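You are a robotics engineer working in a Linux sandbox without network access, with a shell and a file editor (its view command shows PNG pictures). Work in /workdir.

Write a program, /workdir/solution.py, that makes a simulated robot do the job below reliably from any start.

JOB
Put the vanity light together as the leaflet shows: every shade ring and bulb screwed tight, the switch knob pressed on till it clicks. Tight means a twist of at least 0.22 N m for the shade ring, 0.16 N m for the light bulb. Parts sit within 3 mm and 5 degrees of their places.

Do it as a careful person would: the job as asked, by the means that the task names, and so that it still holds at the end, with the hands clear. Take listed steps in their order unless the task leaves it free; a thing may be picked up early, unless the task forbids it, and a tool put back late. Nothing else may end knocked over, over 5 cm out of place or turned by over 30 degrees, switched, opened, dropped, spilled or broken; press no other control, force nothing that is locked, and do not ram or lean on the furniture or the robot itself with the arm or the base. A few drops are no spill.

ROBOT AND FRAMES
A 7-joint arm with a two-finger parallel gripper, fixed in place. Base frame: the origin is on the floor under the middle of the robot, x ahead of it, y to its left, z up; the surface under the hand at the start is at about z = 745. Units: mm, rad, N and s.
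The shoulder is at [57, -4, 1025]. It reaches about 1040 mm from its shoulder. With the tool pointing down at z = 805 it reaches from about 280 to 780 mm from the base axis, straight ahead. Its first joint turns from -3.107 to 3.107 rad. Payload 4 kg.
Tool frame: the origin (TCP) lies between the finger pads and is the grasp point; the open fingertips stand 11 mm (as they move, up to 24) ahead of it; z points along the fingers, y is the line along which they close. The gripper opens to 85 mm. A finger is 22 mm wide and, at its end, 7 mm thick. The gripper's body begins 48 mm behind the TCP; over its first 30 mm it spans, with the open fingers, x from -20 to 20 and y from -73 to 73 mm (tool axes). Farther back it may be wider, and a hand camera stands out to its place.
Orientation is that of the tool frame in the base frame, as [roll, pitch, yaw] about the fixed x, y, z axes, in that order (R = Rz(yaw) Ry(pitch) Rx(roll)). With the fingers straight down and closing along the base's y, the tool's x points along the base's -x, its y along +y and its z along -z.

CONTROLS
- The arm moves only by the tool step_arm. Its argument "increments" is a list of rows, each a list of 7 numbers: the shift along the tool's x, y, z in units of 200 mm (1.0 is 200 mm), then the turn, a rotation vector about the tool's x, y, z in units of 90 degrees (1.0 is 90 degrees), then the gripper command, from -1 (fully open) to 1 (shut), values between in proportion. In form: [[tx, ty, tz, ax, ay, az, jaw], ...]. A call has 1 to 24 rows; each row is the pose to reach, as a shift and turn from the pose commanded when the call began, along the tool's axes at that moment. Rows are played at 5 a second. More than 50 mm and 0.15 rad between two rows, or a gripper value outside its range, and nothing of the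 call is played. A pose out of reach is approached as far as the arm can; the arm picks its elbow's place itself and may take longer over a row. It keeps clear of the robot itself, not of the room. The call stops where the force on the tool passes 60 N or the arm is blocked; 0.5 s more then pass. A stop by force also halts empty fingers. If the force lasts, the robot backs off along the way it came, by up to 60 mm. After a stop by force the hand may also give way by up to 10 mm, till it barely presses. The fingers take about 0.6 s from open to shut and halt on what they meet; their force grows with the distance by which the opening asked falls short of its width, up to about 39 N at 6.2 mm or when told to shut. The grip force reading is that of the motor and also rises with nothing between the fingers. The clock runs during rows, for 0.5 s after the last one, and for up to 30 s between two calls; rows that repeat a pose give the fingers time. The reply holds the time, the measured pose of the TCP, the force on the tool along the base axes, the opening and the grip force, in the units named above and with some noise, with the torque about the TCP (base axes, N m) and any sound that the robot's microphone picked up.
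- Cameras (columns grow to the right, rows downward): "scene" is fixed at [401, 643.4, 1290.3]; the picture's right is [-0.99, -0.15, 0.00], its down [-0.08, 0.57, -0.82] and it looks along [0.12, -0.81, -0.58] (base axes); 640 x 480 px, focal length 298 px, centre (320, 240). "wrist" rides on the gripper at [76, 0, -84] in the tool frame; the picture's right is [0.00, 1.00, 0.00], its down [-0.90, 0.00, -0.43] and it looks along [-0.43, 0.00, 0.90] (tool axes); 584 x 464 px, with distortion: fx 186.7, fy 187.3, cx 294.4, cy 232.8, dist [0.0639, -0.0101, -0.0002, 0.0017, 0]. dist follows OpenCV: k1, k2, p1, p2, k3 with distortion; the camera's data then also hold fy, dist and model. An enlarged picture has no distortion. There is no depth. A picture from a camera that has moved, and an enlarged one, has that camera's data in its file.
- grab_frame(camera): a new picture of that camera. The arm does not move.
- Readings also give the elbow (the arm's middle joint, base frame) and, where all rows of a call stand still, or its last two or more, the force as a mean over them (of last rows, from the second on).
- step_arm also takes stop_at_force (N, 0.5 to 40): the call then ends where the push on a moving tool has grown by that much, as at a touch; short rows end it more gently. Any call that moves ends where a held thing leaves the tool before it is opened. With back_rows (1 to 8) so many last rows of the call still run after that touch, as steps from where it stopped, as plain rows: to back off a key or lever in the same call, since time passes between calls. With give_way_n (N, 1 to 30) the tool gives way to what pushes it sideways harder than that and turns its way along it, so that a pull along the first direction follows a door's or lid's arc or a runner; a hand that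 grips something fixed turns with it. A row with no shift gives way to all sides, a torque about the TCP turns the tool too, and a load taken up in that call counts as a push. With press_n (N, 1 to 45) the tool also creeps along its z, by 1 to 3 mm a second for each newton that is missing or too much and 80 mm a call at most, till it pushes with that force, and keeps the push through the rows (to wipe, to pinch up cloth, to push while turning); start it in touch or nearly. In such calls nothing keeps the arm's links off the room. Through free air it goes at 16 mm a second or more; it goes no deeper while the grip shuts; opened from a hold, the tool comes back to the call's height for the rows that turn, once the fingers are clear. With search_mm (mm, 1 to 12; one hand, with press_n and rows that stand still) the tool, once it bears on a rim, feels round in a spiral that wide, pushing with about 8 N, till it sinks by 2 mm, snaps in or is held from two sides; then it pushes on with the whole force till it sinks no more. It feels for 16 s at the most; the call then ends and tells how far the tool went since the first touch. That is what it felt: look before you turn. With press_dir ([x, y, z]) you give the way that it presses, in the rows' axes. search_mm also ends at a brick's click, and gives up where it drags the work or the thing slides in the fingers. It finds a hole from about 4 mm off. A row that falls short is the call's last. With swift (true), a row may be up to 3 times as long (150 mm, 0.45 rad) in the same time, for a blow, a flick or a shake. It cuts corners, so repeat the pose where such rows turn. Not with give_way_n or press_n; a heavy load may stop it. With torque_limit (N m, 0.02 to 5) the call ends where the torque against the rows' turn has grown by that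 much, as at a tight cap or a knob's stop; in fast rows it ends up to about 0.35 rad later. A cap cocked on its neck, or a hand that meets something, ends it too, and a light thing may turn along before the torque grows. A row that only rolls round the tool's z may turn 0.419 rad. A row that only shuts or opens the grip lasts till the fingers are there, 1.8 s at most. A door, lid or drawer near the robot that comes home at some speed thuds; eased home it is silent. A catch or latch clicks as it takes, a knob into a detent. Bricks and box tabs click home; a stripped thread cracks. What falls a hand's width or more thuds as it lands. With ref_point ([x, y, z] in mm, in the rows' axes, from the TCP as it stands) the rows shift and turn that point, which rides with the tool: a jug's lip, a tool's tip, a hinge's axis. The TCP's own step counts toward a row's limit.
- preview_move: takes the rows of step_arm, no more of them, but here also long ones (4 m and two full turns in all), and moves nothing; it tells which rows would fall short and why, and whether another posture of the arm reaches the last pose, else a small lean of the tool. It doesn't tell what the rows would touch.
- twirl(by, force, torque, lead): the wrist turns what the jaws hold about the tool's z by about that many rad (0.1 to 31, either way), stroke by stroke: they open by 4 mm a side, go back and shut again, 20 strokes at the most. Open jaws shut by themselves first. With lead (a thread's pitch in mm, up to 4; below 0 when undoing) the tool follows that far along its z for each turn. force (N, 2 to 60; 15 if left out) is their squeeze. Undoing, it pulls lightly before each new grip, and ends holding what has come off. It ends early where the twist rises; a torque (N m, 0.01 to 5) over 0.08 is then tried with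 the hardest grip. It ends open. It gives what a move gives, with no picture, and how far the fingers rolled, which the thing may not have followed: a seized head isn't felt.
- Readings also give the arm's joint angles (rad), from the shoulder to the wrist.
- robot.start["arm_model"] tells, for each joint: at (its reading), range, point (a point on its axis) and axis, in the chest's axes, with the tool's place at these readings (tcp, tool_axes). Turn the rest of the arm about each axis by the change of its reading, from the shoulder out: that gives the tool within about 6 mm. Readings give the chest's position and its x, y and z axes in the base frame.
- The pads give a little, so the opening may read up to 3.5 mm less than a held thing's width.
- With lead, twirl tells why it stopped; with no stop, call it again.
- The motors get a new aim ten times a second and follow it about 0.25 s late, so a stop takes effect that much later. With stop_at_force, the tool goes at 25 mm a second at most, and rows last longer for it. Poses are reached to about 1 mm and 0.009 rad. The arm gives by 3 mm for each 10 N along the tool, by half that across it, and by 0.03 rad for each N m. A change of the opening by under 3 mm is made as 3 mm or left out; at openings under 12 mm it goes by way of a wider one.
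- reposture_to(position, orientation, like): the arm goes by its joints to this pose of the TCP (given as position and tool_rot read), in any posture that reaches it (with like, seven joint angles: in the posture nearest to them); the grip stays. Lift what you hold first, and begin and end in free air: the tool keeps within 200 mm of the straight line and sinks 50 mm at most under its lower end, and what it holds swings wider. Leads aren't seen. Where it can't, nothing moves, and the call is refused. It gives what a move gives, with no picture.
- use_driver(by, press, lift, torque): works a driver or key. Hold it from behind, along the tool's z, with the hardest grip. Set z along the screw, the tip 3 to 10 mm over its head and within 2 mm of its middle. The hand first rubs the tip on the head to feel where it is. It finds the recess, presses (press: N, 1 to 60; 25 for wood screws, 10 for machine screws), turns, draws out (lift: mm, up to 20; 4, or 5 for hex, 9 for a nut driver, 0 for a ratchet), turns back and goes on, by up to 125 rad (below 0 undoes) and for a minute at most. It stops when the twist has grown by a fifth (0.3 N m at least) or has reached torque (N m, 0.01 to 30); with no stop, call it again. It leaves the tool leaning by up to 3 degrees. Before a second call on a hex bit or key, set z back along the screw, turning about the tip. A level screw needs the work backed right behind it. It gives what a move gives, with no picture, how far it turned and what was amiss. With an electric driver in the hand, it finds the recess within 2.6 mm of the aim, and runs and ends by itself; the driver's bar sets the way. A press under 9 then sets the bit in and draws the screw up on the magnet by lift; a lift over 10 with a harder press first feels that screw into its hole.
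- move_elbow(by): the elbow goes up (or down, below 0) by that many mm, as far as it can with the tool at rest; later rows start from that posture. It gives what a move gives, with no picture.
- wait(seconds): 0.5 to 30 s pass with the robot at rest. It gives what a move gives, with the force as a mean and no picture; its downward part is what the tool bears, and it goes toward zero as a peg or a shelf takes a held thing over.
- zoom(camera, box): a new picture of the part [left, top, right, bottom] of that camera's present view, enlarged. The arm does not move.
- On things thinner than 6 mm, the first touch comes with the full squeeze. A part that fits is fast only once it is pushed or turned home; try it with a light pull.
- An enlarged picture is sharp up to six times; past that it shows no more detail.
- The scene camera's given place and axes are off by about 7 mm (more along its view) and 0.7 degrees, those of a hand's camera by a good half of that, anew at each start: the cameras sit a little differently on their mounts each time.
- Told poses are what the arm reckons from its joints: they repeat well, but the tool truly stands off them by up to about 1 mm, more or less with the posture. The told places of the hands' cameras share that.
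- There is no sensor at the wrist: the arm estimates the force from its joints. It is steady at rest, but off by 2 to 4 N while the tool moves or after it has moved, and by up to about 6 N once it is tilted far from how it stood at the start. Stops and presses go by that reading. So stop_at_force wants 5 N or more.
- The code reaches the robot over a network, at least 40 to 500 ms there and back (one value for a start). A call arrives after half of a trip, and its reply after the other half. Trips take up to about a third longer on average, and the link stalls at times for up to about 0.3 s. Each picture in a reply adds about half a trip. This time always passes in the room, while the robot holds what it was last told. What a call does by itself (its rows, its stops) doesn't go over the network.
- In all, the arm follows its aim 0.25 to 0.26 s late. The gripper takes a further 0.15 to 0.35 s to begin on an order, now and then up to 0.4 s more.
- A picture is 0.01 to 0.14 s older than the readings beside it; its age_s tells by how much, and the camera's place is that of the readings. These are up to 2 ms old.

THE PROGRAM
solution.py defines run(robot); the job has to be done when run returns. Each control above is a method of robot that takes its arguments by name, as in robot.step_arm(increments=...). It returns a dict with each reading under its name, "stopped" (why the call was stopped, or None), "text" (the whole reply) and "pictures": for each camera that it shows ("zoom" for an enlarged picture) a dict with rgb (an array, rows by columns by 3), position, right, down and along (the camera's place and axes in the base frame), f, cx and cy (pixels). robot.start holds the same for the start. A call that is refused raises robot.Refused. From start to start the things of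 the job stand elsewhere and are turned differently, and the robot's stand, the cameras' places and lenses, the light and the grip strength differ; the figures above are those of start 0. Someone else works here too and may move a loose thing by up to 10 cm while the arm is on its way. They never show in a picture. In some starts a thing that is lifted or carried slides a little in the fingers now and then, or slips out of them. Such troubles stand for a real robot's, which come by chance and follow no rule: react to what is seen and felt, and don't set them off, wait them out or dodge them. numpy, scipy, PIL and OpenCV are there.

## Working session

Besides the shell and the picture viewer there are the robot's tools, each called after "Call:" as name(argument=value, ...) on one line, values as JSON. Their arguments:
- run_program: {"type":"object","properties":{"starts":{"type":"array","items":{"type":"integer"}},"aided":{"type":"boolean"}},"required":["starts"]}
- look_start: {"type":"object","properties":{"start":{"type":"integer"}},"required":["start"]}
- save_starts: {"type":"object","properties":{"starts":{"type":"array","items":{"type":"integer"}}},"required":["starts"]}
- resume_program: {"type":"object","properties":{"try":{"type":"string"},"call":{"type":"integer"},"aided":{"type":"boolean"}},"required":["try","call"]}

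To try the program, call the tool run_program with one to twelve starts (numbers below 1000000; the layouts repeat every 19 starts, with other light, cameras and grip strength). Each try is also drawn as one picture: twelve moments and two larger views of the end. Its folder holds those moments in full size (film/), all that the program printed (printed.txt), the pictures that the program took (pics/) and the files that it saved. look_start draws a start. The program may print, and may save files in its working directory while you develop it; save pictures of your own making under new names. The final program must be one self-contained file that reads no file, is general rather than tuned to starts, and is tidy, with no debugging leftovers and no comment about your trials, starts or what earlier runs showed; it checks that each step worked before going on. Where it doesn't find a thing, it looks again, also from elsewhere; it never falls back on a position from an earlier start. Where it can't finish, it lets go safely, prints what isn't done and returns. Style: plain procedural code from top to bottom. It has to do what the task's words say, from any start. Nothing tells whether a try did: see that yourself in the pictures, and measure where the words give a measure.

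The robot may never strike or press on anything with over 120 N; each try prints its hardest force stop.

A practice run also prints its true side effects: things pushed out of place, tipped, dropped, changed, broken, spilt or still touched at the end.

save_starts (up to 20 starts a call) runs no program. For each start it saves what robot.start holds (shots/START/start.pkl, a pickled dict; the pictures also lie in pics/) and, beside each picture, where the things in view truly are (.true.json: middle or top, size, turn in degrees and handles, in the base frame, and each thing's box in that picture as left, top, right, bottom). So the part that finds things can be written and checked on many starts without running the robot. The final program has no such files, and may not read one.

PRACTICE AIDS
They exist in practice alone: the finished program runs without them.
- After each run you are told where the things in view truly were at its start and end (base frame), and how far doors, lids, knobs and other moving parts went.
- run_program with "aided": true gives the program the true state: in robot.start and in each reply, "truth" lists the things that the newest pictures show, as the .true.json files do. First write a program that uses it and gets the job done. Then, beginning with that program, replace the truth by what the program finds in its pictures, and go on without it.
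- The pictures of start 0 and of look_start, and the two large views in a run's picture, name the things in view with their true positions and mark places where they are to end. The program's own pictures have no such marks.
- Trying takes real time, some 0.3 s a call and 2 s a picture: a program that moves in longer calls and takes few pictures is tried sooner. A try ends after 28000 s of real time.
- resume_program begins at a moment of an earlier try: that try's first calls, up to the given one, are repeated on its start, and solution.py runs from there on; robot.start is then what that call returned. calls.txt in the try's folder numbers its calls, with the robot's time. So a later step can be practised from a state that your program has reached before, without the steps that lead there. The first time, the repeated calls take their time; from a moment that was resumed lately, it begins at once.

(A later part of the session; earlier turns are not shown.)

```bash
cd /workdir; cat dev/p0.py dev/p1.py
```

```text
"""Put the vanity light together: knob, three shades, three shade rings, three bulbs.

Poses are 4 x 4 matrices in the base frame; lengths are in mm and angles in rad. A part's own z is
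its axis, upward as it sits on the lamp. The bar's x runs along its sockets toward the switch stem.
"""
from functools import lru_cache
from itertools import combinations, product
from types import SimpleNamespace

import cv2
import numpy as np
from numpy import pi, radians
from numpy.linalg import inv, norm
from scipy.optimize import least_squares
from scipy.spatial import ConvexHull
from scipy.spatial.transform import Rotation

# The robot.
TABLE_GUESS = 745.0
UPPER_ARM, FOREARM, HAND_LENGTH = 420.8, 314.4, 309.6
CAMERA_PLACE = (76.9, 0.0, -84.5)
CAMERA_AXES = np.array([[0, -0.9028, -0.4301], [1, 0, 0], [0, -0.4301, 0.9028]])
OPEN = 85.0
DOWN = np.diag([1.0, -1.0, -1.0, 1.0])

# The lamp. Heights are over the table.
SOCKET_SPACING, SOCKET_TOP, FLANGE_TOP, PLATE_TOP = 160.0, 72.0, 34.0, 22.0
STEM_ALONG, STEM_TOP = 252.1, 40.0
GLOBE, HOLDER_TOP, HOLDER_GLOBE = 23.5, 22.0, 63.5

# Half sections (radius, height) of the round things, from the top over the outside to the bottom.
PROFILES = {
    'socket': [(15.17, 0), (19, 0), (19, -30)],
    'mouth': [(15.17, 0), (19, 0), (19, -3)],
    'stem': [(2, 0), (3, -1), (3, -13), (8.85, -13), (8.85, -17)],
    'knob': [(0, 11), (5, 10.8), (9.7, 9.8), (11.9, 7.8), (11.65, -11), (3, -11)],
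    'ring': [(19.85, 15), (23.2, 15), (23.2, -15), (19.85, -15)],
    'globe': [(GLOBE * np.sin(a), GLOBE * np.cos(a)) for a in np.linspace(0, 2.0, 13)],
}
PROFILES['bulb'] = PROFILES['globe'] + [(15, -25.5), (13.35, -34.8), (12.7, -37), (12.7, -53.3), (11.2, -56),
                                        (4.7, -59.4), (0, -59.4)]

PROFILES['mounted ring'] = PROFILES['ring']
KNURL = {'knob': 4.5, 'ring': 4.0, 'mounted ring': 4.0}

# The parts, in the leaflet's order.
#   width, opening: the fingers' gap on the part, and round it
#   set_at, home: the height of its origin where it is set on the lamp, and where it is fast
#   rise, leeway: how far over set_at it is held before it goes on, and may stop yet count as on
#   push: the force that it may meet on its way on
#   pitch, torque, turn_at: its thread, the twist to tighten it with, the height over its origin to turn it at
PARTS = {
    'knob': SimpleNamespace(count=1, width=23.6, opening=36.0, set_at=39.4, home=38.0, rise=20.0, leeway=4.0, push=15.0),
    'shade': SimpleNamespace(count=3, width=2.9, opening=26.0, set_at=34.0, home=34.0, rise=48.0, leeway=15.0, push=8.0),
    'ring': SimpleNamespace(count=3, width=47.0, opening=58.0, set_at=61.0, home=52.0, rise=35.0, leeway=9.0, push=8.0,
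                            pitch=3.0, torque=0.45, turn_at=22.0),
    'bulb': SimpleNamespace(count=3, width=46.4, opening=56.0, set_at=119.0, home=108.0, rise=21.0, leeway=3.5, push=8.0,
                            pitch=3.63, torque=0.38, turn_at=2.0),
}
THREAD_TURNS = 3

job = SimpleNamespace()


# ---------------------------------------------------------------- poses

def frame(position=(0, 0, 0), axes=np.eye(3)):
    pose = np.eye(4)
    pose[:3, :3], pose[:3, 3] = axes, position
    return pose


def shift(x=0.0, y=0.0, z=0.0):
    return frame((x, y, z))


def turn(x=0.0, y=0.0, z=0.0):
    return frame(axes=cv2.Rodrigues(np.array([x, y, z], float))[0])


def placed(pose, points):
    return np.asarray(points, float) @ pose[:3, :3].T + pose[:3, 3]


def turned_about(pose, rotation):
    """The pose turned about its own origin, by a rotation given in base axes."""
    return frame(pose[:3, 3], rotation[:3, :3] @ pose[:3, :3])


def rotation_vector(pose):
    return Rotation.from_matrix(pose[:3, :3]).as_rotvec()


def heading(pose):
    return np.arctan2(pose[1, 0], pose[0, 0])


def tilt(pose):
    """Angle between the pose's z axis and the vertical, whichever way it points."""
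    return np.arccos(min(1.0, abs(pose[2, 2])))


def angle_between(a, b):
    return np.arccos(np.clip((np.sum(a[:3, :3] * b[:3, :3]) - 1) / 2, -1, 1))


def distance(a, b):
    return norm(a[:3, 3] - b[:3, 3])


def apart(a, b):
    """Level distance between two poses."""
    return norm(a[:2, 3] - b[:2, 3])


def wrapped(angle):
    return (angle + pi) % (2 * pi) - pi


def unit(vectors):
    return vectors / np.maximum(norm(vectors, axis=-1, keepdims=True), 1e-9)


def grid(reach_x, reach_y, step):
    """Level offsets that fill a rectangle."""
    xs, ys = (np.arange(-(reach // step), reach // step + 1) * step for reach in (reach_x, reach_y))
    return np.array([(x, y, 0.0) for x in xs for y in ys])


# ---------------------------------------------------------------- shapes

def circle(radius, height, spacing):
    """Points of a circle round the z axis, each with its direction (six columns)."""
    angles = np.linspace(0, 2 * pi, max(8, int(2 * pi * radius / spacing)), endpoint=False)
    c, s, zero = np.cos(angles), np.sin(angles), 0 * angles
    return np.column_stack([radius * c, radius * s, zero + height, -s, c, zero])


def line(start, end, spacing):
    start, end = np.array(start, float), np.array(end, float)
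    count = max(1, round(norm(end - start) / spacing))
    points = start + np.outer((np.arange(count) + 0.5) / count, end - start)
    return np.column_stack([points, np.tile(unit(end - start), (count, 1))])


def polygon(corners, spacing):
    return np.vstack([line(a, b, spacing) for a, b in zip(corners, np.roll(corners, -1, axis=0))])


def hexagon(apothem, height):
    """Corners of a hexagon, two of them on the x axis."""
    angles, radius = np.arange(6) * pi / 3, apothem / np.cos(pi / 6)
    return np.column_stack([radius * np.cos(angles), radius * np.sin(angles), np.full(6, height)])


def rectangle(half_x, half_y, height):
    return np.array([(-half_x, -half_y, height), (half_x, -half_y, height),
                     (half_x, half_y, height), (-half_x, half_y, height)], float)


LEAFLET_FACE = np.array([(0, -210, 0), (0, 210, 0), (135, 210, 265), (135, -210, 265)], float)


def seen_through(radius, height, other_height, eye, spacing):
    """The part of a bore's rim that shows from eye within its other rim."""
    rim = circle(radius, height, spacing)
    crossing = rim[:, :2] + (eye[:2] - rim[:, :2]) * (other_height - height) / (eye[2] - height)
    return rim[norm(crossing, axis=1) < radius]


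def shade_edges(eye, spacing):
    """Both sides of the rods round a shade's rim, and its floor with the hole."""
    rods = polygon(hexagon(65.4, 59.3), 3 * spacing)
    beside = np.column_stack([1.9 * unit(np.cross(rods[:, 3:], eye - rods[:, :3])), 0 * rods[:, 3:]])
    return np.vstack([rods + beside, rods - beside, polygon(hexagon(44, 2.4), 5 * spacing),
                      seen_through(20, 0, 2.4, eye, spacing), seen_through(20, 2.4, 0, eye, spacing)])


def round_edges(profile, eye, spacing):
    """Rims and silhouette of a round thing as seen from eye, given in the thing's own frame."""
    profile = np.array(profile, float)
    steps = unit(np.diff(profile, axis=0))
    normals = np.column_stack([-steps[:, 1], steps[:, 0]])
    off_axis, bearing = max(np.hypot(eye[0], eye[1]), 1e-6), np.arctan2(eye[1], eye[0])
    edges = []
    for index, (radius, height) in enumerate(profile):
        if radius == 0:
            continue
        rim = circle(radius, height, spacing)
        outward = rim[:, :2] @ eye[:2] / radius - radius
        beside = normals[max(0, index - 1):index + 1]
        facing = np.outer(outward, beside[:, 0]) + (eye[2] - height) * beside[:, 1] > 0
        if len(beside) == 1:
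            edges.append(rim[facing[:, 0] & (abs(beside[0, 1]) > 0.5)])
        else:
            sharp = beside[0] @ beside[1] < 0.6
            edges.append(rim[facing.any(axis=1) if sharp else facing[:, 0] != facing[:, 1]])
    for top, bottom, normal in zip(profile, profile[1:], normals):
        cosine = (top[0] + normal[1] * (top[1] - eye[2]) / max(normal[0], 1e-6)) / off_axis
        if abs(cosine) < 1:
            for angle in (bearing - np.arccos(cosine), bearing + np.arccos(cosine)):
                ends = [(r * np.cos(angle), r * np.sin(angle), z) for r, z in (top, bottom)]
                edges.append(line(*ends, spacing))
    return np.vstack(edges)


def outline(kind, pose, eye, spacing):
    """The edges of a thing that show from eye: points and directions in the thing's own frame."""
    eye = placed(inv(pose), eye)
    if kind == 'leaflet':
        return polygon(LEAFLET_FACE, 3 * spacing)
    if kind == 'holder':
        holes = [circle(14.2, HOLDER_TOP, 2 * spacing) + [x, 0, 0, 0, 0, 0] for x in (-75, 0, 75)]
        return np.vstack(holes + [polygon(rectangle(105, 30, HOLDER_TOP), 2 * spacing)])
    if kind == 'shade':
        return shade_edges(eye, spacing)
    edges = round_edges(PROFILES[kind], eye, spacing)
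    if kind == 'ring' and abs(eye[2]) > 16:
        near_end = np.copysign(15, eye[2])
        edges = np.vstack([edges, seen_through(19.85, -near_end, near_end, eye, spacing)])
    if kind == 'bulb':
        collar = circle(13.35, -34.8, spacing)
        edges = np.vstack([edges, collar[collar[:, :2] @ eye[:2] > 13.35 ** 2]])
        sight = unit(eye - edges[:, :3])
        ahead = -(edges[:, :3] * sight).sum(axis=1)
        passing = norm(edges[:, :3] + sight * ahead[:, None], axis=1)
        edges = edges[(ahead < 0) | (passing > GLOBE - 0.5)]
    return edges


def off_plate(points):
    """How far points, given in the bar's frame, lie outside the edge of its plate."""
    return np.hypot(np.maximum(np.abs(points[..., 0]) - 222.5, 0), points[..., 1]) - 62


@lru_cache(maxsize=None)
def surface(kind):
    """Points all over a thing, in its own frame."""
    if kind == 'shade':
        loops = [polygon(hexagon(45 + z * 0.36, z), 6) for z in np.linspace(0, 60, 9)]
        return np.vstack(loops + [polygon(hexagon(a, z), 4) for a, z in ((67.5, 60), (64, 60), (36, 2), (27, 2))])[:, :3]
    if kind == 'holder':
        return np.vstack([grid(105, 30, 5) + [0, 0, HOLDER_TOP], polygon(rectangle(105, 30, 10), 7)[:, :3]])
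    if kind == 'leaflet':
        rows = [line((x - 6, -215, z), (x - 6, 215, z), 11) for x, z in np.linspace((0, 0), (135, 270), 28)]
        return np.vstack(rows + [polygon(rectangle(97, 210, 2) + [97, 0, 0], 11)])[:, :3]
    if kind == 'bar':
        plate = grid(285, 62, 7.75)
        plate = plate[off_plate(plate) < 1] + [0, 0, PLATE_TOP]
        socket = np.vstack([surface('socket') + [0, 0, SOCKET_TOP], circle(35, FLANGE_TOP, 6)[:, :3]])
        return np.vstack([plate, surface('stem') + [STEM_ALONG, 0, STEM_TOP]]
                         + [socket + [k * SOCKET_SPACING, 0, 0] for k in (-1, 0, 1)])
    profile = np.array(PROFILES[kind], float)
    section = np.vstack([np.linspace(a, b, int(norm(b - a) // 6) + 1, endpoint=False)
                         for a, b in zip(profile, profile[1:])] + [profile[-1]])
    return np.vstack([circle(radius, height, 5) for radius, height in section])[:, :3]


@lru_cache(maxsize=None)
def part_boxes(kind):
    """A part as a stack of three boxes, in its own frame."""
    points = surface(kind)
    levels = np.linspace(points[:, 2].min(), points[:, 2].max(), 4)
    slabs = [points[(points[:, 2] > low - 4) & (points[:, 2] < high + 4)] for low, high in zip(levels, levels[1:])]
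    return np.array([(slab.min(axis=0), slab.max(axis=0)) for slab in slabs])


@lru_cache(maxsize=None)
def hand_boxes(gap):
    """The hand as boxes in the tool frame: an array of (lowest corner, highest corner)."""
    half = gap / 2
    tip = fingertip(gap)
    finger = [((-11, half, tip - 7), (11, half + 7, tip)),
              ((-11, half, tip - 40), (11, half + 13, tip - 7)),
              ((-19.5, half * 0.5, tip - 54), (19.5, half + 31, tip - 40)),
              ((-19.5, 0, -84), (19.5, 62 + gap * 0.135, tip - 54))]
    other = [((low[0], -high[1], low[2]), (high[0], -low[1], high[2])) for low, high in finger]
    body = [((-38, -40, -190), (38, 40, -82)), ((-54, -17, -120), (-30, 17, -83)),
            ((30, -20, -135), (96, 20, -82)), ((35, -45, -165), (80, 45, -135)),
            ((-47, -47, -360), (47, 47, -190)), ((-20, -45, -84), (20, 45, -47))]
    return np.array(finger + other + body, float)


def fingertip(gap):
    return np.sqrt(57 ** 2 - (gap / 2 - 6) ** 2) - 32.8


def corners(boxes):
    return boxes[:, np.array(list(product((0, 1), repeat=3))), [0, 1, 2]]


# ---------------------------------------------------------------- moving the arm

def note(reply):
    """Keep the readings of a reply."""
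    job.tool = frame(reply['position'], Rotation.from_euler('xyz', reply['tool_rot']).as_matrix())
    job.gap, job.joints = reply['finger_gap'], reply['joint angles']
    job.clicked = job.clicked or 'snap' in str(reply.get('heard'))
    return reply


def rows_to(poses):
    steps = [inv(job.tool) @ pose for pose in poses]
    return [[*map(float, step[:3, 3] / 200), *map(float, rotation_vector(step) / (pi / 2)), 1 - 2 * job.opening / OPEN]
            for step in steps]


def in_steps(poses, stride, swing=0.12):
    """The poses on straight lines through these, after the first, at most a stride apart."""
    steps = []
    for start, end in zip(poses, poses[1:]):
        way, rotation = end[:3, 3] - start[:3, 3], rotation_vector(inv(start) @ end)
        count = int(max(norm(way) / stride, norm(rotation) / swing)) + 1
        steps += [shift(*way * k / count) @ start @ turn(*rotation * k / count) for k in range(1, count + 1)]
    return steps


def play(poses, **options):
    """Go through these poses in one call, and see that what is held is still there."""
    reply = note(job.robot.step_arm(increments=rows_to(poses), **options))
    part = job.held
    if part is not None and 'left the tool' in str(reply['stopped']):
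        note(job.robot.wait(seconds=1.5))
    if part is not None and job.gap < PARTS[part.kind].width * 0.6:
        job.held, part.pose, part.lost, part.fell = None, job.tool @ job.hold, True, True
        raise RuntimeError(f'the {part.kind} slipped out of the fingers')
    return reply


def follow(poses, stride=35.0):
    """Move through free air along these poses, and come to rest."""
    steps = in_steps([job.tool] + poses, stride) + poses[-1:] * 2
    for first in range(0, len(steps), 22):
        rows = steps[first:first + 22]
        stopped = play(rows)['stopped']
        if not stopped and (4 < distance(job.tool, rows[-1]) < 30 or 0.02 < angle_between(job.tool, rows[-1]) < 0.1):
            stopped = play(in_steps([job.tool, rows[-1]], stride) + rows[-1:])['stopped']
        if stopped or distance(job.tool, rows[-1]) > 8 or angle_between(job.tool, rows[-1]) > 0.03:
            raise RuntimeError(f'the arm did not get where it should ({stopped})')


def feel_way(pose, force=8.0):
    """Move straight to the pose, but stop at a touch. Tells how far short the tool ended."""
    play(in_steps([job.tool, pose], max(2.0, distance(job.tool, pose) / 22)), stop_at_force=force)
    return distance(job.tool, pose)


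def set_fingers(opening):
    job.opening = opening
    play([job.tool] * 4)


def can_follow(poses):
    try:
        return 'would fall short' not in job.robot.preview_move(increments=rows_to(poses))
    except job.robot.Refused:
        return False


def polar(pose):
    """A tool pose as azimuth and radius from the shoulder, height, lean (two values) and twist."""
    x, y = pose[:2, 3] - job.shoulder[:2]
    azimuth = np.arctan2(y, x)
    local = turn(z=-azimuth) @ pose @ DOWN
    lean = unit(np.array([-local[1, 2], local[0, 2]])) * np.arccos(np.clip(local[2, 2], -1, 1))
    return np.array([azimuth, np.hypot(x, y), pose[2, 3], *lean, heading(turn(*-lean) @ local)])


def from_polar(azimuth, radius, height, lean_x=0.0, lean_y=0.0, twist=0.0):
    return (shift(*job.shoulder[:2]) @ turn(z=azimuth) @ shift(radius, 0, height)
            @ turn(lean_x, lean_y) @ turn(z=twist) @ DOWN)


def wrist(pose):
    """The wrist's place as seen from the shoulder."""
    return pose[:3, 3] - HAND_LENGTH * pose[:3, 2] - job.shoulder


def joint_angles(pose):
    """The seven joint angles for a pose within reach, with the elbow up and the wrist not flipped."""
    x, y, z = wrist(pose)
    span = min(norm((x, y, z)), UPPER_ARM + FOREARM - 0.1)
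    base = np.arctan2(y, x)
    lift = np.arctan2(np.hypot(x, y), z) - np.arccos((UPPER_ARM ** 2 + span ** 2 - FOREARM ** 2) / (2 * UPPER_ARM * span))
    bend = np.arccos((span ** 2 - UPPER_ARM ** 2 - FOREARM ** 2) / (2 * UPPER_ARM * FOREARM))
    hand = turn(y=-lift - bend) @ turn(z=-base) @ pose
    swivel, flex = np.arctan2(hand[1, 2], hand[0, 2]), np.arccos(np.clip(hand[2, 2], -1, 1))
    roll = np.arctan2(hand[2, 1], hand[2, 0])
    if abs(swivel) > 2.2:
        swivel, flex, roll = wrapped(swivel + pi), -flex, wrapped(roll + pi)
    return np.array([base, lift, 0.0, bend, -swivel, flex, roll])


def within_reach(pose):
    """The pose, moved toward or away from the robot as far as the arm needs."""
    x, y, z = wrist(pose)
    level = np.hypot(x, y)
    allowed = np.clip(level, np.sqrt(max(275 ** 2 - z ** 2, 150 ** 2)), np.sqrt(max(726 ** 2 - z ** 2, 150 ** 2)))
    return shift(*np.array([x, y]) * (allowed / level - 1)) @ pose


def pointing_down(point, twist=0.0):
    """The tool at the point, as nearly upright as the arm's reach allows."""
    azimuth, radius, height = polar(frame(point, DOWN[:3, :3]))[:3]
    poses = (from_polar(azimuth, radius, height, 0, -lean, twist) for lean in radians(np.arange(0, 60, 0.25)))
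    return next(pose for pose in poses if norm(wrist(pose)) < 731)


def reposture(pose):
    """Go by the joints to a pose high in free air, and end with the elbow up."""
    note(job.robot.reposture_to(position=pose[:3, 3].tolist(), like=joint_angles(pose).tolist(),
                                orientation=Rotation.from_matrix(pose[:3, :3]).as_euler('xyz').tolist()))
    follow([pose])
```

```bash
cd /workdir; cat dev/p2.py dev/p3.py
```

```text
# ---------------------------------------------------------------- seeing

def as_picture(shot, tool_position, gap, load=None):
    axes = np.column_stack([shot['right'], shot['down'], shot['along']])
    smooth = cv2.GaussianBlur(np.sqrt(shot['rgb'].astype(np.float32) / 255), (0, 0), 0.9)
    picture = SimpleNamespace(smooth=smooth, f=shot['f'], centre=np.array([shot['cx'], shot['cy']]), maps={},
                              tool=frame(tool_position, Rotation.from_matrix(axes @ CAMERA_AXES.T).as_matrix()),
                              clear=np.zeros(smooth.shape[:2], np.uint8))
    picture.clear[3:-3, 3:-3] = 1
    hide_hand(picture, gap, load)
    return picture


def take_picture(box, load=None):
    reply = job.robot.zoom(camera='wrist', box=box)
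    return as_picture(reply['pictures']['zoom'], job.tool[:3, 3], job.gap, load)


def picture_of(points, margin, load=None):
    """A picture from the hand's camera, enlarged to show these points and a margin round them."""
    lens = job.robot.start['pictures']['wrist']
    size = np.array(lens['rgb'].shape[1::-1])
    seen = placed(inv(job.tool @ job.mount), points)
    rays = seen[:, :2] / np.maximum(seen[:, 2:], 20)
    pixels = rays * (1 + lens['dist'][0] * np.minimum((rays ** 2).sum(axis=1, keepdims=True), 2)) * lens['f']
    low, high = pixels.min(axis=0), pixels.max(axis=0)
    span = size * np.clip(((high - low + 2 * margin * lens['f'] / max(seen[:, 2].mean(), 20)) / size).max(), 1 / 6, 1)
    corner = np.clip((low + high - span) / 2 + [lens['cx'], lens['cy']], 0, size - span)
    return take_picture([int(round(v)) for v in (*corner, *(corner + span))], load)


def camera(picture):
    return picture.tool @ job.mount


def project(picture, points):
    seen = placed(inv(camera(picture)), points)
    return picture.centre + picture.f * seen[..., :2] / np.maximum(seen[..., 2:], 1.0)


def hide(picture, points):
    """Leave the part of the picture that these points span out of all matching."""
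    hull = cv2.convexHull(np.clip(project(picture, points), -9000, 9000).astype(np.int32))
    cv2.fillConvexPoly(picture.clear, hull, 0)
    cv2.polylines(picture.clear, [hull], True, 0, 7)


def hide_hand(picture, gap, load):
    for box in corners(hand_boxes(round(gap))[[0, 1, 2, 4, 5, 6, 13]]):
        hide(picture, placed(picture.tool, box))
    if load is not None:
        hide(picture, placed(picture.tool @ load[1], hiding_points(load[0])))


def pixel_size(picture, pose):
    return norm(pose[:3, 3] - camera(picture)[:3, 3]) / picture.f


def in_view(picture, pixels):
    height, width = picture.clear.shape
    columns, rows = np.clip(pixels[..., 0], 0, width - 1), np.clip(pixels[..., 1], 0, height - 1)
    return picture.clear[rows.astype(int), columns.astype(int)] > 0


def sample(picture, pixels):
    pixels = pixels.astype(np.float32)
    return cv2.remap(picture.smooth, pixels[..., 0], pixels[..., 1], cv2.INTER_LINEAR,
                     borderMode=cv2.BORDER_REPLICATE)


def edge_pixels(picture, pose, edges):
    """Where the edges fall in the picture, and their normals there."""
    pixels = project(picture, placed(pose, edges[:, :3]))
    along = unit(project(picture, placed(pose, edges[:, :3] + 0.1 * edges[:, 3:])) - pixels)
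    return pixels, np.column_stack([-along[:, 1], along[:, 0]])


def edge_maps(picture, shrink, slack):
    """For each of eight directions, how clearly (0 to 1) an edge runs so within slack pixels."""
    if (shrink, slack) not in picture.maps:
        image = cv2.resize(picture.smooth, None, fx=1 / shrink, fy=1 / shrink, interpolation=cv2.INTER_AREA)
        dx, dy = cv2.Sobel(image, -1, 1, 0) / 8, cv2.Sobel(image, -1, 0, 1) / 8
        across = [norm(dx * np.cos(a) + dy * np.sin(a), axis=2) for a in np.arange(8) * pi / 8]
        near = cv2.getStructuringElement(cv2.MORPH_ELLIPSE, (2 * slack + 1,) * 2)
        maps = []
        for index in range(8):
            strength = np.maximum(across[index] - 1.5 * across[(index + 4) % 8] - 0.003, 0)
            maps.append(cv2.GaussianBlur(cv2.dilate(strength / (strength + 0.012), near), (3, 3), 0.7))
        picture.maps[shrink, slack] = np.array(maps, np.float32)
    return picture.maps[shrink, slack]


def match(kind, pose, offsets, pictures, step):
    """How well (0 to 1) the thing's outline lies on edges, for the pose moved by each offset."""
    total, count = np.zeros(len(offsets)), np.zeros(len(offsets))
    middle = shift(*offsets.mean(axis=0)) @ pose
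    for picture in pictures:
        view = camera(picture)
        spread = placed(inv(view), pose[:3, 3] + offsets)
        if kind != 'leaflet' and not in_view(picture, project(picture, pose[:3, 3] + offsets[::7])).any():
            continue
        edges = outline(kind, middle, view[:3, 3], max(3.5, 1.2 * step))
        normals = edge_pixels(picture, middle, edges)[1]
        directions = np.round(np.arctan2(normals[:, 1], normals[:, 0]) * 8 / pi).astype(int) % 8
        size = pixel_size(picture, middle)
        shrink = max(1, int(0.5 * step / size))
        maps = edge_maps(picture, shrink, round(0.4 * step / size / shrink))
        seen = (spread[:, None] + edges[:, :3] @ pose[:3, :3].T @ view[:3, :3]).astype(np.float32)
        pixels = seen[..., :2] * (picture.f / np.maximum(seen[..., 2:], 1)) + (picture.centre + 0.5).astype(np.float32)
        visible = in_view(picture, pixels)
        cells = np.where(visible[..., None], pixels / shrink, 0).astype(np.int32)
        rows, columns = np.minimum(cells[..., 1], maps.shape[1] - 1), np.minimum(cells[..., 0], maps.shape[2] - 1)
        total += (maps[directions, rows, columns] * visible).mean(axis=1)
        count += visible.mean(axis=1)
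    return total / np.maximum(count + 0.05, 0.4)


def scan(kind, poses, offsets, pictures, step, keep=1, spread=20.0):
    """The best matching poses, out of the given ones moved by the offsets, lying spread apart."""
    if len(offsets) == 0:
        return []
    tiles = np.unique((offsets - offsets.min(axis=0)) // 130, axis=0, return_inverse=True)[1].ravel()
    scores = np.zeros((len(poses), len(offsets)))
    for tile, (index, pose) in product(range(tiles.max() + 1), enumerate(poses)):
        scores[index, tiles == tile] = match(kind, pose, offsets[tiles == tile], pictures, step)
    which, best, found = scores.argmax(axis=0), scores.max(axis=0), []
    while len(found) < keep and best.max() > 0.15:
        top = best.argmax()
        found.append(shift(*offsets[top]) @ poses[which[top]])
        best[norm(offsets - offsets[top], axis=1) < spread] = 0
    return found


def nearest_edges(picture, kind, pose, reach):
    """Pair the outline's points with the edges that the picture shows within reach of them."""
    size = pixel_size(picture, pose)
    edges = outline(kind, pose, camera(picture)[:3, 3], max(1.5, 2 * size))
    pixels, normals = edge_pixels(picture, pose, edges)
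    shown = in_view(picture, pixels)
    span = max(1.5, reach / size)
    steps = np.arange(-np.ceil(span) - 1.5, np.ceil(span) + 2, 0.5)
    rays = np.clip(pixels[:, None] + normals[:, None] * steps[None, :, None], -99, 9999)
    stride = max(1.0, KNURL.get(kind, 0) / 3 / size)
    sideways = normals[:, None, ::-1] * [-stride, stride]
    left, middle, right = (sample(picture, rays + k * sideways) for k in (-1, 0, 1))
    colours = (left + middle + right) / 3
    across = norm(colours[:, 4:] - colours[:, :-4], axis=2) / 2
    lengthwise = norm(right - left, axis=2)[:, 3:-3] / (2 * stride)
    before, peak, after = across[:, :-2], across[:, 1:-1], across[:, 2:]
    good = (peak >= before) & (peak > after) & (peak > 0.005) & (peak > 1.7 * lengthwise)
    merit = good * peak / (peak + 0.02) * np.exp(-(steps[3:-3] / span) ** 2)
    pick = np.arange(len(edges)), merit.argmax(axis=1)
    fine = 0.25 * (before[pick] - after[pick]) / np.minimum(before[pick] - 2 * peak[pick] + after[pick], -1e-9)
    found = pixels + normals * (steps[3:-3][pick[1]] + np.clip(fine, -0.5, 0.5))[:, None]
    real = good[pick] & shown
    return SimpleNamespace(picture=picture, points=edges[real, :3], found=found[real], normals=normals[real],
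                           grain=max(1.0, (0.4 if kind in KNURL else 0.25) / size), shown=shown.sum(), whole=len(edges))


def fit(kind, pose, pictures, slack, axes=np.eye(3), reaches=(3.0, 1.5, 0.8)):
    """Pull the outline onto the edges. slack: how far it may shift along and turn about the axes.

    Gives the pose and the share of its outline that then lies on edges.
    """
    slack, change = np.array(slack, float), np.zeros(6)

    def moved(change):
        step = change * slack
        return shift(*axes @ step[:3]) @ turned_about(pose, turn(*axes @ step[3:]))

    def misses(change):
        now = moved(change)
        return np.concatenate([((project(p.picture, placed(now, p.points)) - p.found) * p.normals).sum(axis=1) / p.grain
                               for p in pairs])

    for reach in reaches:
        pairs = [nearest_edges(picture, kind, moved(change), reach) for picture in pictures]
        pairs = [p for p in pairs if p.shown > 0.2 * p.whole]
        if sum(len(p.points) for p in pairs) < 10:
            return pose, 0.0
        pictures = [p.picture for p in pairs]
        width = max(0.6, reach / 3 / max(0.25, min(pixel_size(picture, pose) for picture in pictures)))
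        for _ in range(3):
            miss = misses(change)
            slopes = np.column_stack([misses(change + nudge) - miss for nudge in np.eye(6) * 0.01]) / 0.01
            weighted = slopes.T / (width ** 2 + miss ** 2) / 4
            change -= np.linalg.solve(weighted @ slopes + np.eye(6), weighted @ miss + change)
    expected = max(sum(p.shown for p in pairs), 0.6 * pairs[0].whole)
    return moved(change), np.sum(np.abs(misses(change)) < 1.0) / expected


def brightness(pictures, points):
    """Median brightness at these points of the room, for each picture (nan where few are in view)."""
    levels = []
    for picture in pictures:
        pixels = project(picture, points)
        pixels = pixels[in_view(picture, pixels)]
        levels.append(np.median(sample(picture, pixels[None])) ** 2 if len(pixels) > len(points) / 2 else np.nan)
    return np.array(levels)


# ---------------------------------------------------------------- finding the things

FLAT = (5, 5, 0.01, 0.001, 0.001, 0.1)
UPRIGHT = (4, 4, 4, 0.001, 0.001, 0.001)
HOLD_SLACK = {'knob': (0.3, 0.4, 3, 0.005, 0.005, 0.005), 'shade': (3, 0.5, 3, 0.01, 0.06, 0.01),
              'ring': (3, 0.5, 3, 0.01, 0.06, 0.01), 'bulb': (3, 0.5, 3, 0.03, 0.06, 0.03)}
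SCAN_STEP = {'knob': 3.0, 'ring': 3.0, 'bulb': 3.0, 'shade': 6.0, 'holder': 8.0}
SURE = {'knob': 0.5, 'ring': 0.62, 'mounted ring': 0.58, 'bulb': 0.55, 'globe': 0.6, 'shade': 0.45, 'holder': 0.55}
FOOTPRINT = {'knob': 18, 'ring': 28, 'bulb': 28, 'shade': 55, 'holder': 60}


def socket_pose(index):
    return job.bar @ shift((index - 1) * SOCKET_SPACING, 0, SOCKET_TOP)


def stem_pose():
    return job.bar @ shift(STEM_ALONG, 0, STEM_TOP)


def place_pose(kind, index, height):
    """The pose of a part on its socket or stem, with its origin at this height over the table."""
    return job.bar @ shift(STEM_ALONG if kind == 'knob' else (index - 1) * SOCKET_SPACING, 0, height)


def on_lamp(kind):
    """The numbers of the places that hold a part of this kind."""
    return [part.socket for part in job.parts if part.kind == kind and part.socket is not None]


def move_bar(pose):
    for part in job.parts:
        if part.socket is not None:
            part.pose = pose @ inv(job.bar) @ part.pose
    job.bar = pose


def sighting(index, picture, pose):
    """A socket's number, the tool's pose, and the socket's place in the camera's own frame."""
    return index, picture.tool, placed(inv(camera(picture)), pose[:3, 3])


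def find_bar(pictures):
    """Find three evenly spaced sockets, or the bulbs in them. Gives the bar's pose and the sightings."""
    marks = [('socket', SOCKET_TOP)] + ([('globe', PARTS['bulb'].home)] if on_lamp('bulb') else [])
    seen = []
    for picture, (kind, height) in product(pictures, marks):
        level, spots = shift(z=job.table + height), grid(650, 650, 3.0)
        spots = spots[norm(spots, axis=1) < 650] + camera(picture)[:3, 3] * [1, 1, 0]
        for margin in rectangle(22, 22, 0):
            spots = spots[in_view(picture, project(picture, placed(level, spots + margin)))]
        for pose in scan(kind, [level], spots, [picture], 3.0, keep=6, spread=35):
            pose, score = fit(kind, pose, [picture], FLAT)
            if score > 0.45:
                seen.append((picture, pose, score))
    best, bar, sightings = 0.0, None, []
    for (_, first, _), (_, last, _) in combinations(seen, 2):
        along = last[:3, 3] - first[:3, 3]
        if abs(norm(along) - 2 * SOCKET_SPACING) > 20:
            continue
        pose = shift(*first[:2, 3] + along[:2] / 2, job.table) @ turn(z=np.arctan2(along[1], along[0]))
        groups = [[s for s in seen if apart(s[1], pose @ shift(k * SOCKET_SPACING)) < 18] for k in (-1, 0, 1)]
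        merit = np.prod([sum(s[2] ** 2 for s in group) for group in groups])
        if merit > best:
            best, bar = merit, pose
            sightings = [sighting(index, *s[:2]) for index, group in enumerate(groups) for s in group]
    return bar, sightings


def track_bar(pictures):
    """Correct the bar's pose by its sockets, or the bulbs in them. Tells whether it is about where it was."""
    seen = {}
    for index in range(3):
        kind, expected = 'mouth', socket_pose(index)
        if index in on_lamp('bulb'):
            kind, expected = 'globe', place_pose('bulb', index, PARTS['bulb'].home)
        for pose in scan(kind, [expected], grid(20, 20, 2), pictures, 2.0):
            pose, score = fit(kind, pose, pictures, FLAT)
            if score > 0.5:
                seen[index] = pose[:2, 3]
    log('track', sorted(seen))
    if len(seen) < 2:
        return False
    along, middle = np.polyfit((np.array(list(seen)) - 1) * SOCKET_SPACING, list(seen.values()), 1)
    pose = shift(*middle, job.table) @ turn(z=np.arctan2(along[1], along[0]))
    log('   bar', pose[:2, 3] - job.bar[:2, 3], np.degrees(heading(inv(job.bar) @ pose)), norm(along) * 100)
    if abs(norm(along) - 1) > 0.025:
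        return False
    move_bar(pose)
    return True


def calibrate(sightings, slack):
    """Work out from sightings of the sockets where the camera sits (about slack from its told place), and the bar."""
    told, bar = frame(CAMERA_PLACE, CAMERA_AXES), shift(z=TABLE_GUESS - job.bar[2, 3]) @ job.bar

    def misses(change):
        job.mount = told @ shift(*change[:3]) @ turn(*change[3:6] / 500)
        job.bar = bar @ shift(*change[6:9]) @ turn(z=change[9] / 300)
        errors = []
        for index, tool, point in sightings:
            expected = placed(inv(tool @ job.mount), socket_pose(index)[:3, 3])
            errors.extend((expected * point[2] / expected[2] - point)[:2] / (0.15 + point[2] / 2000))
            errors.append((expected[2] - point[2]) * (point[2] < 280))
        return np.r_[change[:3] / slack, change[3:6] / 4, change[8] / 2, 2 * np.arcsinh(np.array(errors) / 2)]

    misses(least_squares(misses, np.zeros(10), loss='soft_l1', f_scale=2).x)
    job.table = job.bar[2, 3]


def support(points):
    """Height over the table of what lies under these points: the bar's plate, the holder or the table."""
    heights = PLATE_TOP * (off_plate(placed(inv(job.bar), points)) < 0)
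    if not job.holder.lost:
        heights = heights + HOLDER_TOP * (np.abs(placed(inv(job.holder.pose), points)[..., :2]) < (105, 30)).all(axis=-1)
    return heights


def resting(kind, yaw, lying=False):
    """A thing at rest on the table's origin. A bulb that does not lie stands in the holder."""
    if kind == 'bulb':
        height, pitch = (GLOBE, radians(78)) if lying else (HOLDER_GLOBE - HOLDER_TOP, 0)
    elif kind in PROFILES:
        height, pitch = (np.max(PROFILES[kind], axis=0)[0], pi / 2) if lying else (PROFILES[kind][0][1], 0)
    else:
        height, pitch = 0, 0
    return shift(z=job.table + height) @ turn(z=yaw) @ turn(y=pitch)


def is_lying(pose):
    return tilt(pose) > 0.8


def at_rest(kind, pose):
    """The resting pose that is nearest to this one."""
    yaw = np.arctan2(pose[1, 2], pose[0, 2]) if is_lying(pose) else heading(pose)
    return shift(*pose[:2, 3], support(pose[:3, 3]) * (kind != 'holder')) @ resting(kind, yaw, is_lying(pose))


def resting_poses(kind, lying=False):
    """The different ways in which a thing can rest on the table's origin."""
    yaws = {'shade': range(0, 60, 10), 'holder': range(0, 180, 9)}.get(kind, [0])
    if lying:
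        yaws = {'bulb': range(0, 360, 10), 'ring': range(0, 180, 15), 'knob': range(0, 360, 15)}[kind]
    return [resting(kind, yaw, lying) for yaw in radians(yaws)]


def right_colour(kind, pose, pictures):
    """The knob is darker than what lies round it, a globe is brighter."""
    if kind not in ('knob', 'bulb', 'globe'):
        return True
    radius = 12 if kind == 'knob' else GLOBE
    inside = brightness(pictures, pose[:3, 3] + circle(radius * 0.4, radius * 0.4, 2)[:, :3])
    around = brightness(pictures, pose[:3, 3] + circle(radius * 1.7, 0, 4)[:, :3])
    ratios = (inside / around)[np.isfinite(inside / around)]
    return len(ratios) > 0 and (np.median(ratios) < 0.75 if kind == 'knob' else np.median(ratios) > 1.03)


def settle(kind, pose, pictures):
    """Fit a thing that rests about here. Gives its pose and how sure that is (0 to 1)."""
    pose = at_rest(kind, pose)
    if kind == 'bulb' and not is_lying(pose):
        pose, score = fit('globe', pose, pictures, (4, 4, 1, 0.001, 0.001, 0.001))
    else:
        pitch = 0.03 if kind == 'bulb' else 0.001
        pose, score = fit(kind, pose, pictures, (5, 5, 0.3, 0.001, pitch, 0.1), turn(z=heading(pose))[:3, :3], (5, 3, 1.5, 0.8))
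    return pose, score * right_colour(kind, pose, pictures)


def open_spots(thing, middle, reach):
    """Places within reach (in the bar's axes) of middle where a thing may rest, with their heights."""
    spots = placed(frame(middle[:3, 3] * [1, 1, 0], job.bar[:3, :3]), grid(*reach, SCAN_STEP[thing.kind]))
    if job.leaflet is not None:
        behind, across, _ = placed(inv(job.leaflet), spots).T
        spots = spots[(behind < 5) | (np.abs(across) > 210)]
    for other in job.parts:
        if other is not thing and not other.lost and thing.kind != 'holder':
            spots = spots[norm(spots[:, :2] - other.pose[:2, 3], axis=1) > FOOTPRINT[other.kind]]
    spots[:, 2] = support(spots) * (thing.kind != 'holder')
    return spots if thing.fell else spots[spots[:, 2] == 0]


def search(thing, pictures, middle, reach, count=1):
    """Up to count poses, best first, of things like this one that are not yet accounted for."""
    kind, step, spots = thing.kind, SCAN_STEP[thing.kind], open_spots(thing, middle, reach)
    if kind == 'bulb':
        globes = scan('globe', [resting(kind, 0, True)], spots, pictures, step, count + 6, 30)
        poses = [pose for globe in globes for pose in
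                 scan(kind, resting_poses(kind, True), grid(2, 2, 2) + globe[:3, 3] - [0, 0, job.table + GLOBE], pictures, 2.0)]
        holes = [] if job.holder.lost else [job.holder.pose @ shift(x, 0, HOLDER_GLOBE) for x in (-75, 0, 75)]
        taken = [other.pose for other in job.parts if other is not thing and not other.lost]
        poses += [pose for hole in holes if apart(hole, middle) < max(reach) and all(apart(hole, t) > 20 for t in taken)
                  for pose in scan('globe', [hole], grid(6, 6, 2), pictures, 2.0)]
    else:
        poses = scan(kind, resting_poses(kind), spots, pictures, step, count + 3, 30)
        if thing.fell and kind != 'shade':
            poses += scan(kind, resting_poses(kind, True), spots, pictures, step, count + 3, 30)
    found = []
    for pose, score in sorted((settle(kind, pose, pictures) for pose in poses), key=lambda f: -f[1]):
        log('   candidate', kind, round(score, 2), pose[:3, 3].round(), round(tilt(pose), 1)) if score > 0.35 and count == 1 else None
        if score > SURE[kind] and all(apart(pose, other) > 1.5 * FOOTPRINT[kind] for other in found):
            found.append(pose)
    return found[:count]


def confirm(thing, pictures):
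    """Tell whether a loose thing is still where it was, and correct its pose if so."""
    pose, score = settle(thing.kind, thing.pose, pictures)
    log('confirm', thing.kind, round(score, 2), pose[:3, 3] - thing.pose[:3, 3], at=(thing.kind, pose))
    if score > SURE[thing.kind]:
        thing.pose = pose
    return score > SURE[thing.kind]


def relocate(thing, pictures, reach):
    """Find a loose thing within reach of where it was last. Tells whether it is there."""
    for pose in search(thing, pictures, thing.pose, (reach, reach)):
        log('relocate', thing.kind, pose[:3, 3] - thing.pose[:3, 3], at=(thing.kind, pose))
        thing.pose, thing.lost = pose, False
        return True
    return False


def find_leaflet(pictures):
    """The leaflet stands behind the bar. Its pose: the middle of its lower edge, x toward its back."""
    behind = job.bar @ turn(z=np.sign(placed(inv(job.bar), job.shoulder)[1]) * -pi / 2)
    poses = [frame((0, 0, job.table), (behind @ turn(z=yaw))[:3, :3]) for yaw in radians(np.arange(-24, 25, 2))]
    spots = placed(behind, grid(120, 240, 8.0) + [190, 0, 0]) * [1, 1, 0]
    fits = [fit('leaflet', pose, pictures, FLAT, reaches=(8, 5, 3))
            for pose in scan('leaflet', poses, spots, pictures, 8.0, 3, 15)]
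    pose, score = max(fits, key=lambda f: f[1], default=(None, 0))
    return pose if score > 0.3 else None
```

```bash
cd /workdir; cat dev/p4.py
```

```text
# ---------------------------------------------------------------- planning

HARD = 6.0


def obstacles(without=(), extra=()):
    things = [(thing.kind, thing.pose) for thing in job.parts + [job.holder]
              if not thing.lost and not any(thing is other for other in [job.held, *without])]
    things += [('bar', job.bar), ('leaflet', job.leaflet), *extra]
    return np.vstack([placed(pose, surface(kind)) for kind, pose in things if pose is not None])


def box_clearance(pose, boxes, points):
    """The least distance, up to 30, from these boxes to the points and to the table."""
    over_table = placed(pose, corners(boxes))[..., 2].min() - job.table
    local = (points - pose[:3, 3]) @ pose[:3, :3]
    local = local[((local > boxes[:, 0].min(axis=0) - 30) & (local < boxes[:, 1].max(axis=0) + 30)).all(axis=1), None]
    outside = np.maximum(np.maximum(boxes[:, 0] - local, local - boxes[:, 1]), 0)
    return min(over_table, np.sqrt((outside ** 2).sum(axis=2).min(initial=900.0)))


def clearance(tool, points, gap, load=None):
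    """Room left round the hand, and round its load: (kind, pose in the tool frame)."""
    room = box_clearance(tool, hand_boxes(round(gap)), points)
    return room if load is None else min(room, box_clearance(tool @ load[1], part_boxes(load[0]), points))


def routes(start, end, points, gap, load=None, roll=None):
    """Ways from start to end that keep clear of everything, the more direct and lower ones first."""
    def clear(poses, room):
        return all(clearance(pose, points, gap, load) >= room for pose in poses)

    leaving, arriving = (min(clearance(pose, points, gap, load), 8) for pose in (start, end))
    if arriving < 1:
        return
    near = distance(start, end) < 130 and angle_between(start, end) < 0.6
    if near and clear(in_steps([start, end], 10), max(min(leaving, arriving) - 2, 0.5)):
        yield [end]
    first, last = polar(start), polar(end)
    first[5] += 0 if roll is None else wrapped(first[5] - roll) + roll - first[5]
    turns = [0, -2 * pi * np.sign(last[5] - first[5])] if abs(last[5] - first[5]) > 2.5 else [0]
    lowest = max(min(first[2], last[2]), job.table + 130 * (load is None))
    for extra, inward, upright in product(turns, (0, 120), (False, True)):
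        for height in np.arange(lowest, job.table + 440, 20):
            mixes = np.linspace(first, last + [0, 0, 0, 0, 0, extra], 7)
            mixes[:, 2] = np.maximum(mixes[:, 2], height)
            mixes[1:-1, 1] -= inward
            mixes[2:-2, 3:5] *= not upright
            level = [within_reach(from_polar(*mix)) for mix in mixes]
            if clear(level, 18) and clear(in_steps(level, 25, 0.2), 18):
                if (clear(in_steps([start, level[0]], 10), leaving - 3)
                        and clear(in_steps([level[-1], end], 10), max(arriving - 3, 0.5))):
                    yield level + [end]
                break


def load_in_hand():
    return None if job.held is None else (job.held.kind, job.hold)


def way_to(pose, onward=()):
    """A clear way to the pose that the arm can follow, and go on from through further poses; or None."""
    ways = routes(job.tool, pose, obstacles(), job.gap, load_in_hand(), job.joints[6])
    return next((way for way in ways if can_follow([*way, *onward])), None)


def travel(pose, onward=()):
    way = way_to(pose, onward)
    if way is None:
        raise RuntimeError('no clear way for the arm')
    follow(way)


def strain(pose):
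    """How awkward a pose is for the arm (inf: out of reach, or outside the area known to be free)."""
    span = norm(wrist(pose))
    outside = job.area[:, :2] @ (wrist(pose) + job.shoulder)[:2] + job.area[:, 2]
    if not 258 < span < 730 or pose[2, 2] > -0.3 or outside.max() > 130:
        return np.inf
    swivel, flex, roll = joint_angles(pose)[4:]
    if abs(flex) > 1.95 or abs(roll) > 2.85:
        return np.inf
    return ((max(span - 700, 295 - span, 0) / 35) ** 2 + (roll / 2.7) ** 4 + (swivel / 2.0) ** 4 + 0.5 * (flex < 0)
            + 0.5 * (abs(flex) < 0.25) * abs(swivel) + (tilt(pose) / 0.8) ** 2 + max(outside.max(), 0) / 100)


def best_poses(poses, rise, points, gap, count, biases=0):
    """The easiest of these poses for the open hand to come to and go from, each with its cost."""
    boxes = hand_boxes(round(gap)).copy()
    boxes[:, 0, 2] -= 50
    extremes = corners(hand_boxes(round(gap))).reshape(-1, 3)
    costs = biases + np.array([strain(pose) if (extremes @ pose[2, :3]).min() + pose[2, 3] > job.table + 3 else np.inf
                               for pose in poses])
    found = []
    for index in np.argsort(costs)[:np.isfinite(costs).sum()]:
        pose = poses[index]
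        if len(found) >= count and costs[index] > sorted(f[0] for f in found)[count - 1]:
            break
        if all(250 < norm(wrist(other)) < 733 for other in (pose @ shift(z=-30), shift(z=rise) @ pose)):
            room = box_clearance(pose, boxes, points)
            if room > 2:
                found.append((costs[index] + (max(8 - room, 0) / 4) ** 2, pose))
    return sorted(found, key=lambda f: f[0])[:count]


def shade_hold(lean, flip, skew):
    """The tool on a shade's wall: leaning along the wall, and skewed from it toward the outside."""
    wall = shift(0, 65.5, 60) @ turn(x=radians(-20))
    return wall @ shift(-6 * round(lean), 0, -18) @ turn(x=-skew) @ turn(y=lean) @ DOWN @ turn(z=flip) @ shift(z=-10)


@lru_cache(maxsize=None)
def holds(kind):
    """The ways to hold a part: (cost, the tool's pose in the part's frame before the fingers shut, and after)."""
    if kind == 'shade':
        return [(abs(lean) + 3 * skew + 0.8 * (skew > 0), shade_hold(lean, flip, skew), shade_hold(lean, flip, 0))
                for lean in radians([0, 15, -15, 30, -30]) for flip in (0, pi) for skew in radians([0, 12, 22])]
    if kind == 'bulb':
        # Leaning below 0, the globe hides the bulb's base from the camera. Shallow holds clear the holder's top.
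        ways = [(4.0 * (lean < 0) + 2 * abs(skew) + 1.2 * (depth > 6), turn(y=lean) @ turn(x=skew) @ DOWN @ shift(z=-depth))
                for lean in radians([0, *range(9, 85, 10), *range(-29, -85, -10)])
                for skew in radians([0, 16, -16]) for depth in (6, 14.5)]
        ways += [(depth - 14, turn(z=roll) @ turn(y=lean) @ DOWN @ shift(z=-depth))
                 for lean in radians([78, -78]) for roll in radians([0, 5, 10]) for depth in (17, 19, 20.7)]
    else:
        height, depth = {'knob': (7, 11), 'ring': (7, 12.5)}[kind]
        ways = [(1.5 * abs(lean), shift(z=height) @ turn(y=lean) @ DOWN @ shift(z=-depth))
                for lean in radians([0, 5, -5, 12, -12, 20, -20, 30, -30, 45, -45, 60, -60])]
        ways += [(2.5, shift(z=2) @ turn(y=lean) @ DOWN @ shift(aside, 0, -18.5))
                 for lean in radians([45, -45]) for aside in (-5, 5)]
    return [(cost, hold, hold) for cost, hold in ways]


def spun(kind, pose, hold):
    """The tool's poses for one hold on a part, for all turns of the part that look alike."""
    count = 6 if kind == 'shade' else 24
    ends = [pose, pose @ turn(x=pi)] if kind == 'ring' else [pose]
    return [end @ turn(z=2 * pi * k / count) @ hold for end in ends for k in range(count)]


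def transfers(part, goal, rise, now=None, then=None):
    """(cost, hold, hold once shut, tool pose to take the part, tool pose to put it at the goal), cheapest first."""
    now = obstacles() if now is None else now
    then = obstacles([part]) if then is None else then
    opening, options = PARTS[part.kind].opening, []
    for cost, hold, shut in holds(part.kind):
        cost += sum(1.5 for tried in part.tried if angle_between(hold, tried) < 0.3)
        picks = best_poses(spun(part.kind, part.pose, hold), 25, now, opening, 2)
        places = best_poses(spun(part.kind, goal, shut), rise, then, opening, 3) if picks else []
        options += [(cost + a + b + 0.1 * abs(polar(pick)[5] - polar(place)[5]), hold, shut, pick, place)
                    for (a, pick), (b, place) in product(picks, places)]
    return sorted(options, key=lambda option: option[0])


def backed_off(pick):
    return within_reach(pick @ shift(z=-85))


def choose_transfer(part, goal, rise):
    """The cheapest transfer whose whole way the arm can follow: (way there, hold, shut, pick, place), or None."""
    approaches = {}
    for _, hold, shut, pick, place in transfers(part, goal, rise)[:60]:
        load, lifted = (part.kind, inv(shut)), shift(z=25) @ pick
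        if id(pick) not in approaches:
            approaches[id(pick)] = way_to(backed_off(pick), [pick, lifted])
        there = approaches[id(pick)]
        if there is not None:
            for carry in routes(lifted, shift(z=rise) @ place, obstacles([part]), PARTS[part.kind].width, load):
                if can_follow(there + [pick, lifted] + carry + [place]):
                    return there, hold, shut, pick, place
    return None


def hiding_points(kind):
    """The points of a held part that block the view; a shade's glass does not."""
    return surface(kind)[surface(kind)[:, 2] < 5] if kind == 'shade' else surface(kind)


def viewpoint(near, target, radius):
    """Go to a pose close to near from which the camera looks down on a level circle, past the fingers and their load."""
    probe = SimpleNamespace(tool=np.eye(4), f=187.0, centre=np.array([294.0, 233.0]), clear=np.zeros((464, 584), np.uint8))
    probe.clear[50:330, 70:-70] = 1
    hide_hand(probe, job.gap, load_in_hand())
    rim, points = placed(target, circle(radius, 0, 6)[:, :3]), obstacles()
    offsets = [offset + [0, 0, z] for offset in grid(90, 90, 15) for z in range(0, 106, 15)]
    tries = 0
    for offset in sorted(offsets, key=lambda offset: norm(offset * [1, 1, 1.5])):
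        pose = shift(*offset) @ near
        steep = (pose @ job.mount)[2, 3] - target[2, 3] > 0.6 * apart(pose @ job.mount, target)
        if (steep and in_view(probe, project(probe, placed(inv(pose), rim))).all()
                and 262 < norm(wrist(pose)) < 728 and clearance(pose, points, job.gap, load_in_hand()) > 12):
            way, tries = way_to(pose), tries + 1
            if way is not None:
                return follow(way)
            if tries == 8:
                break
    raise RuntimeError('found no place to look from')
```

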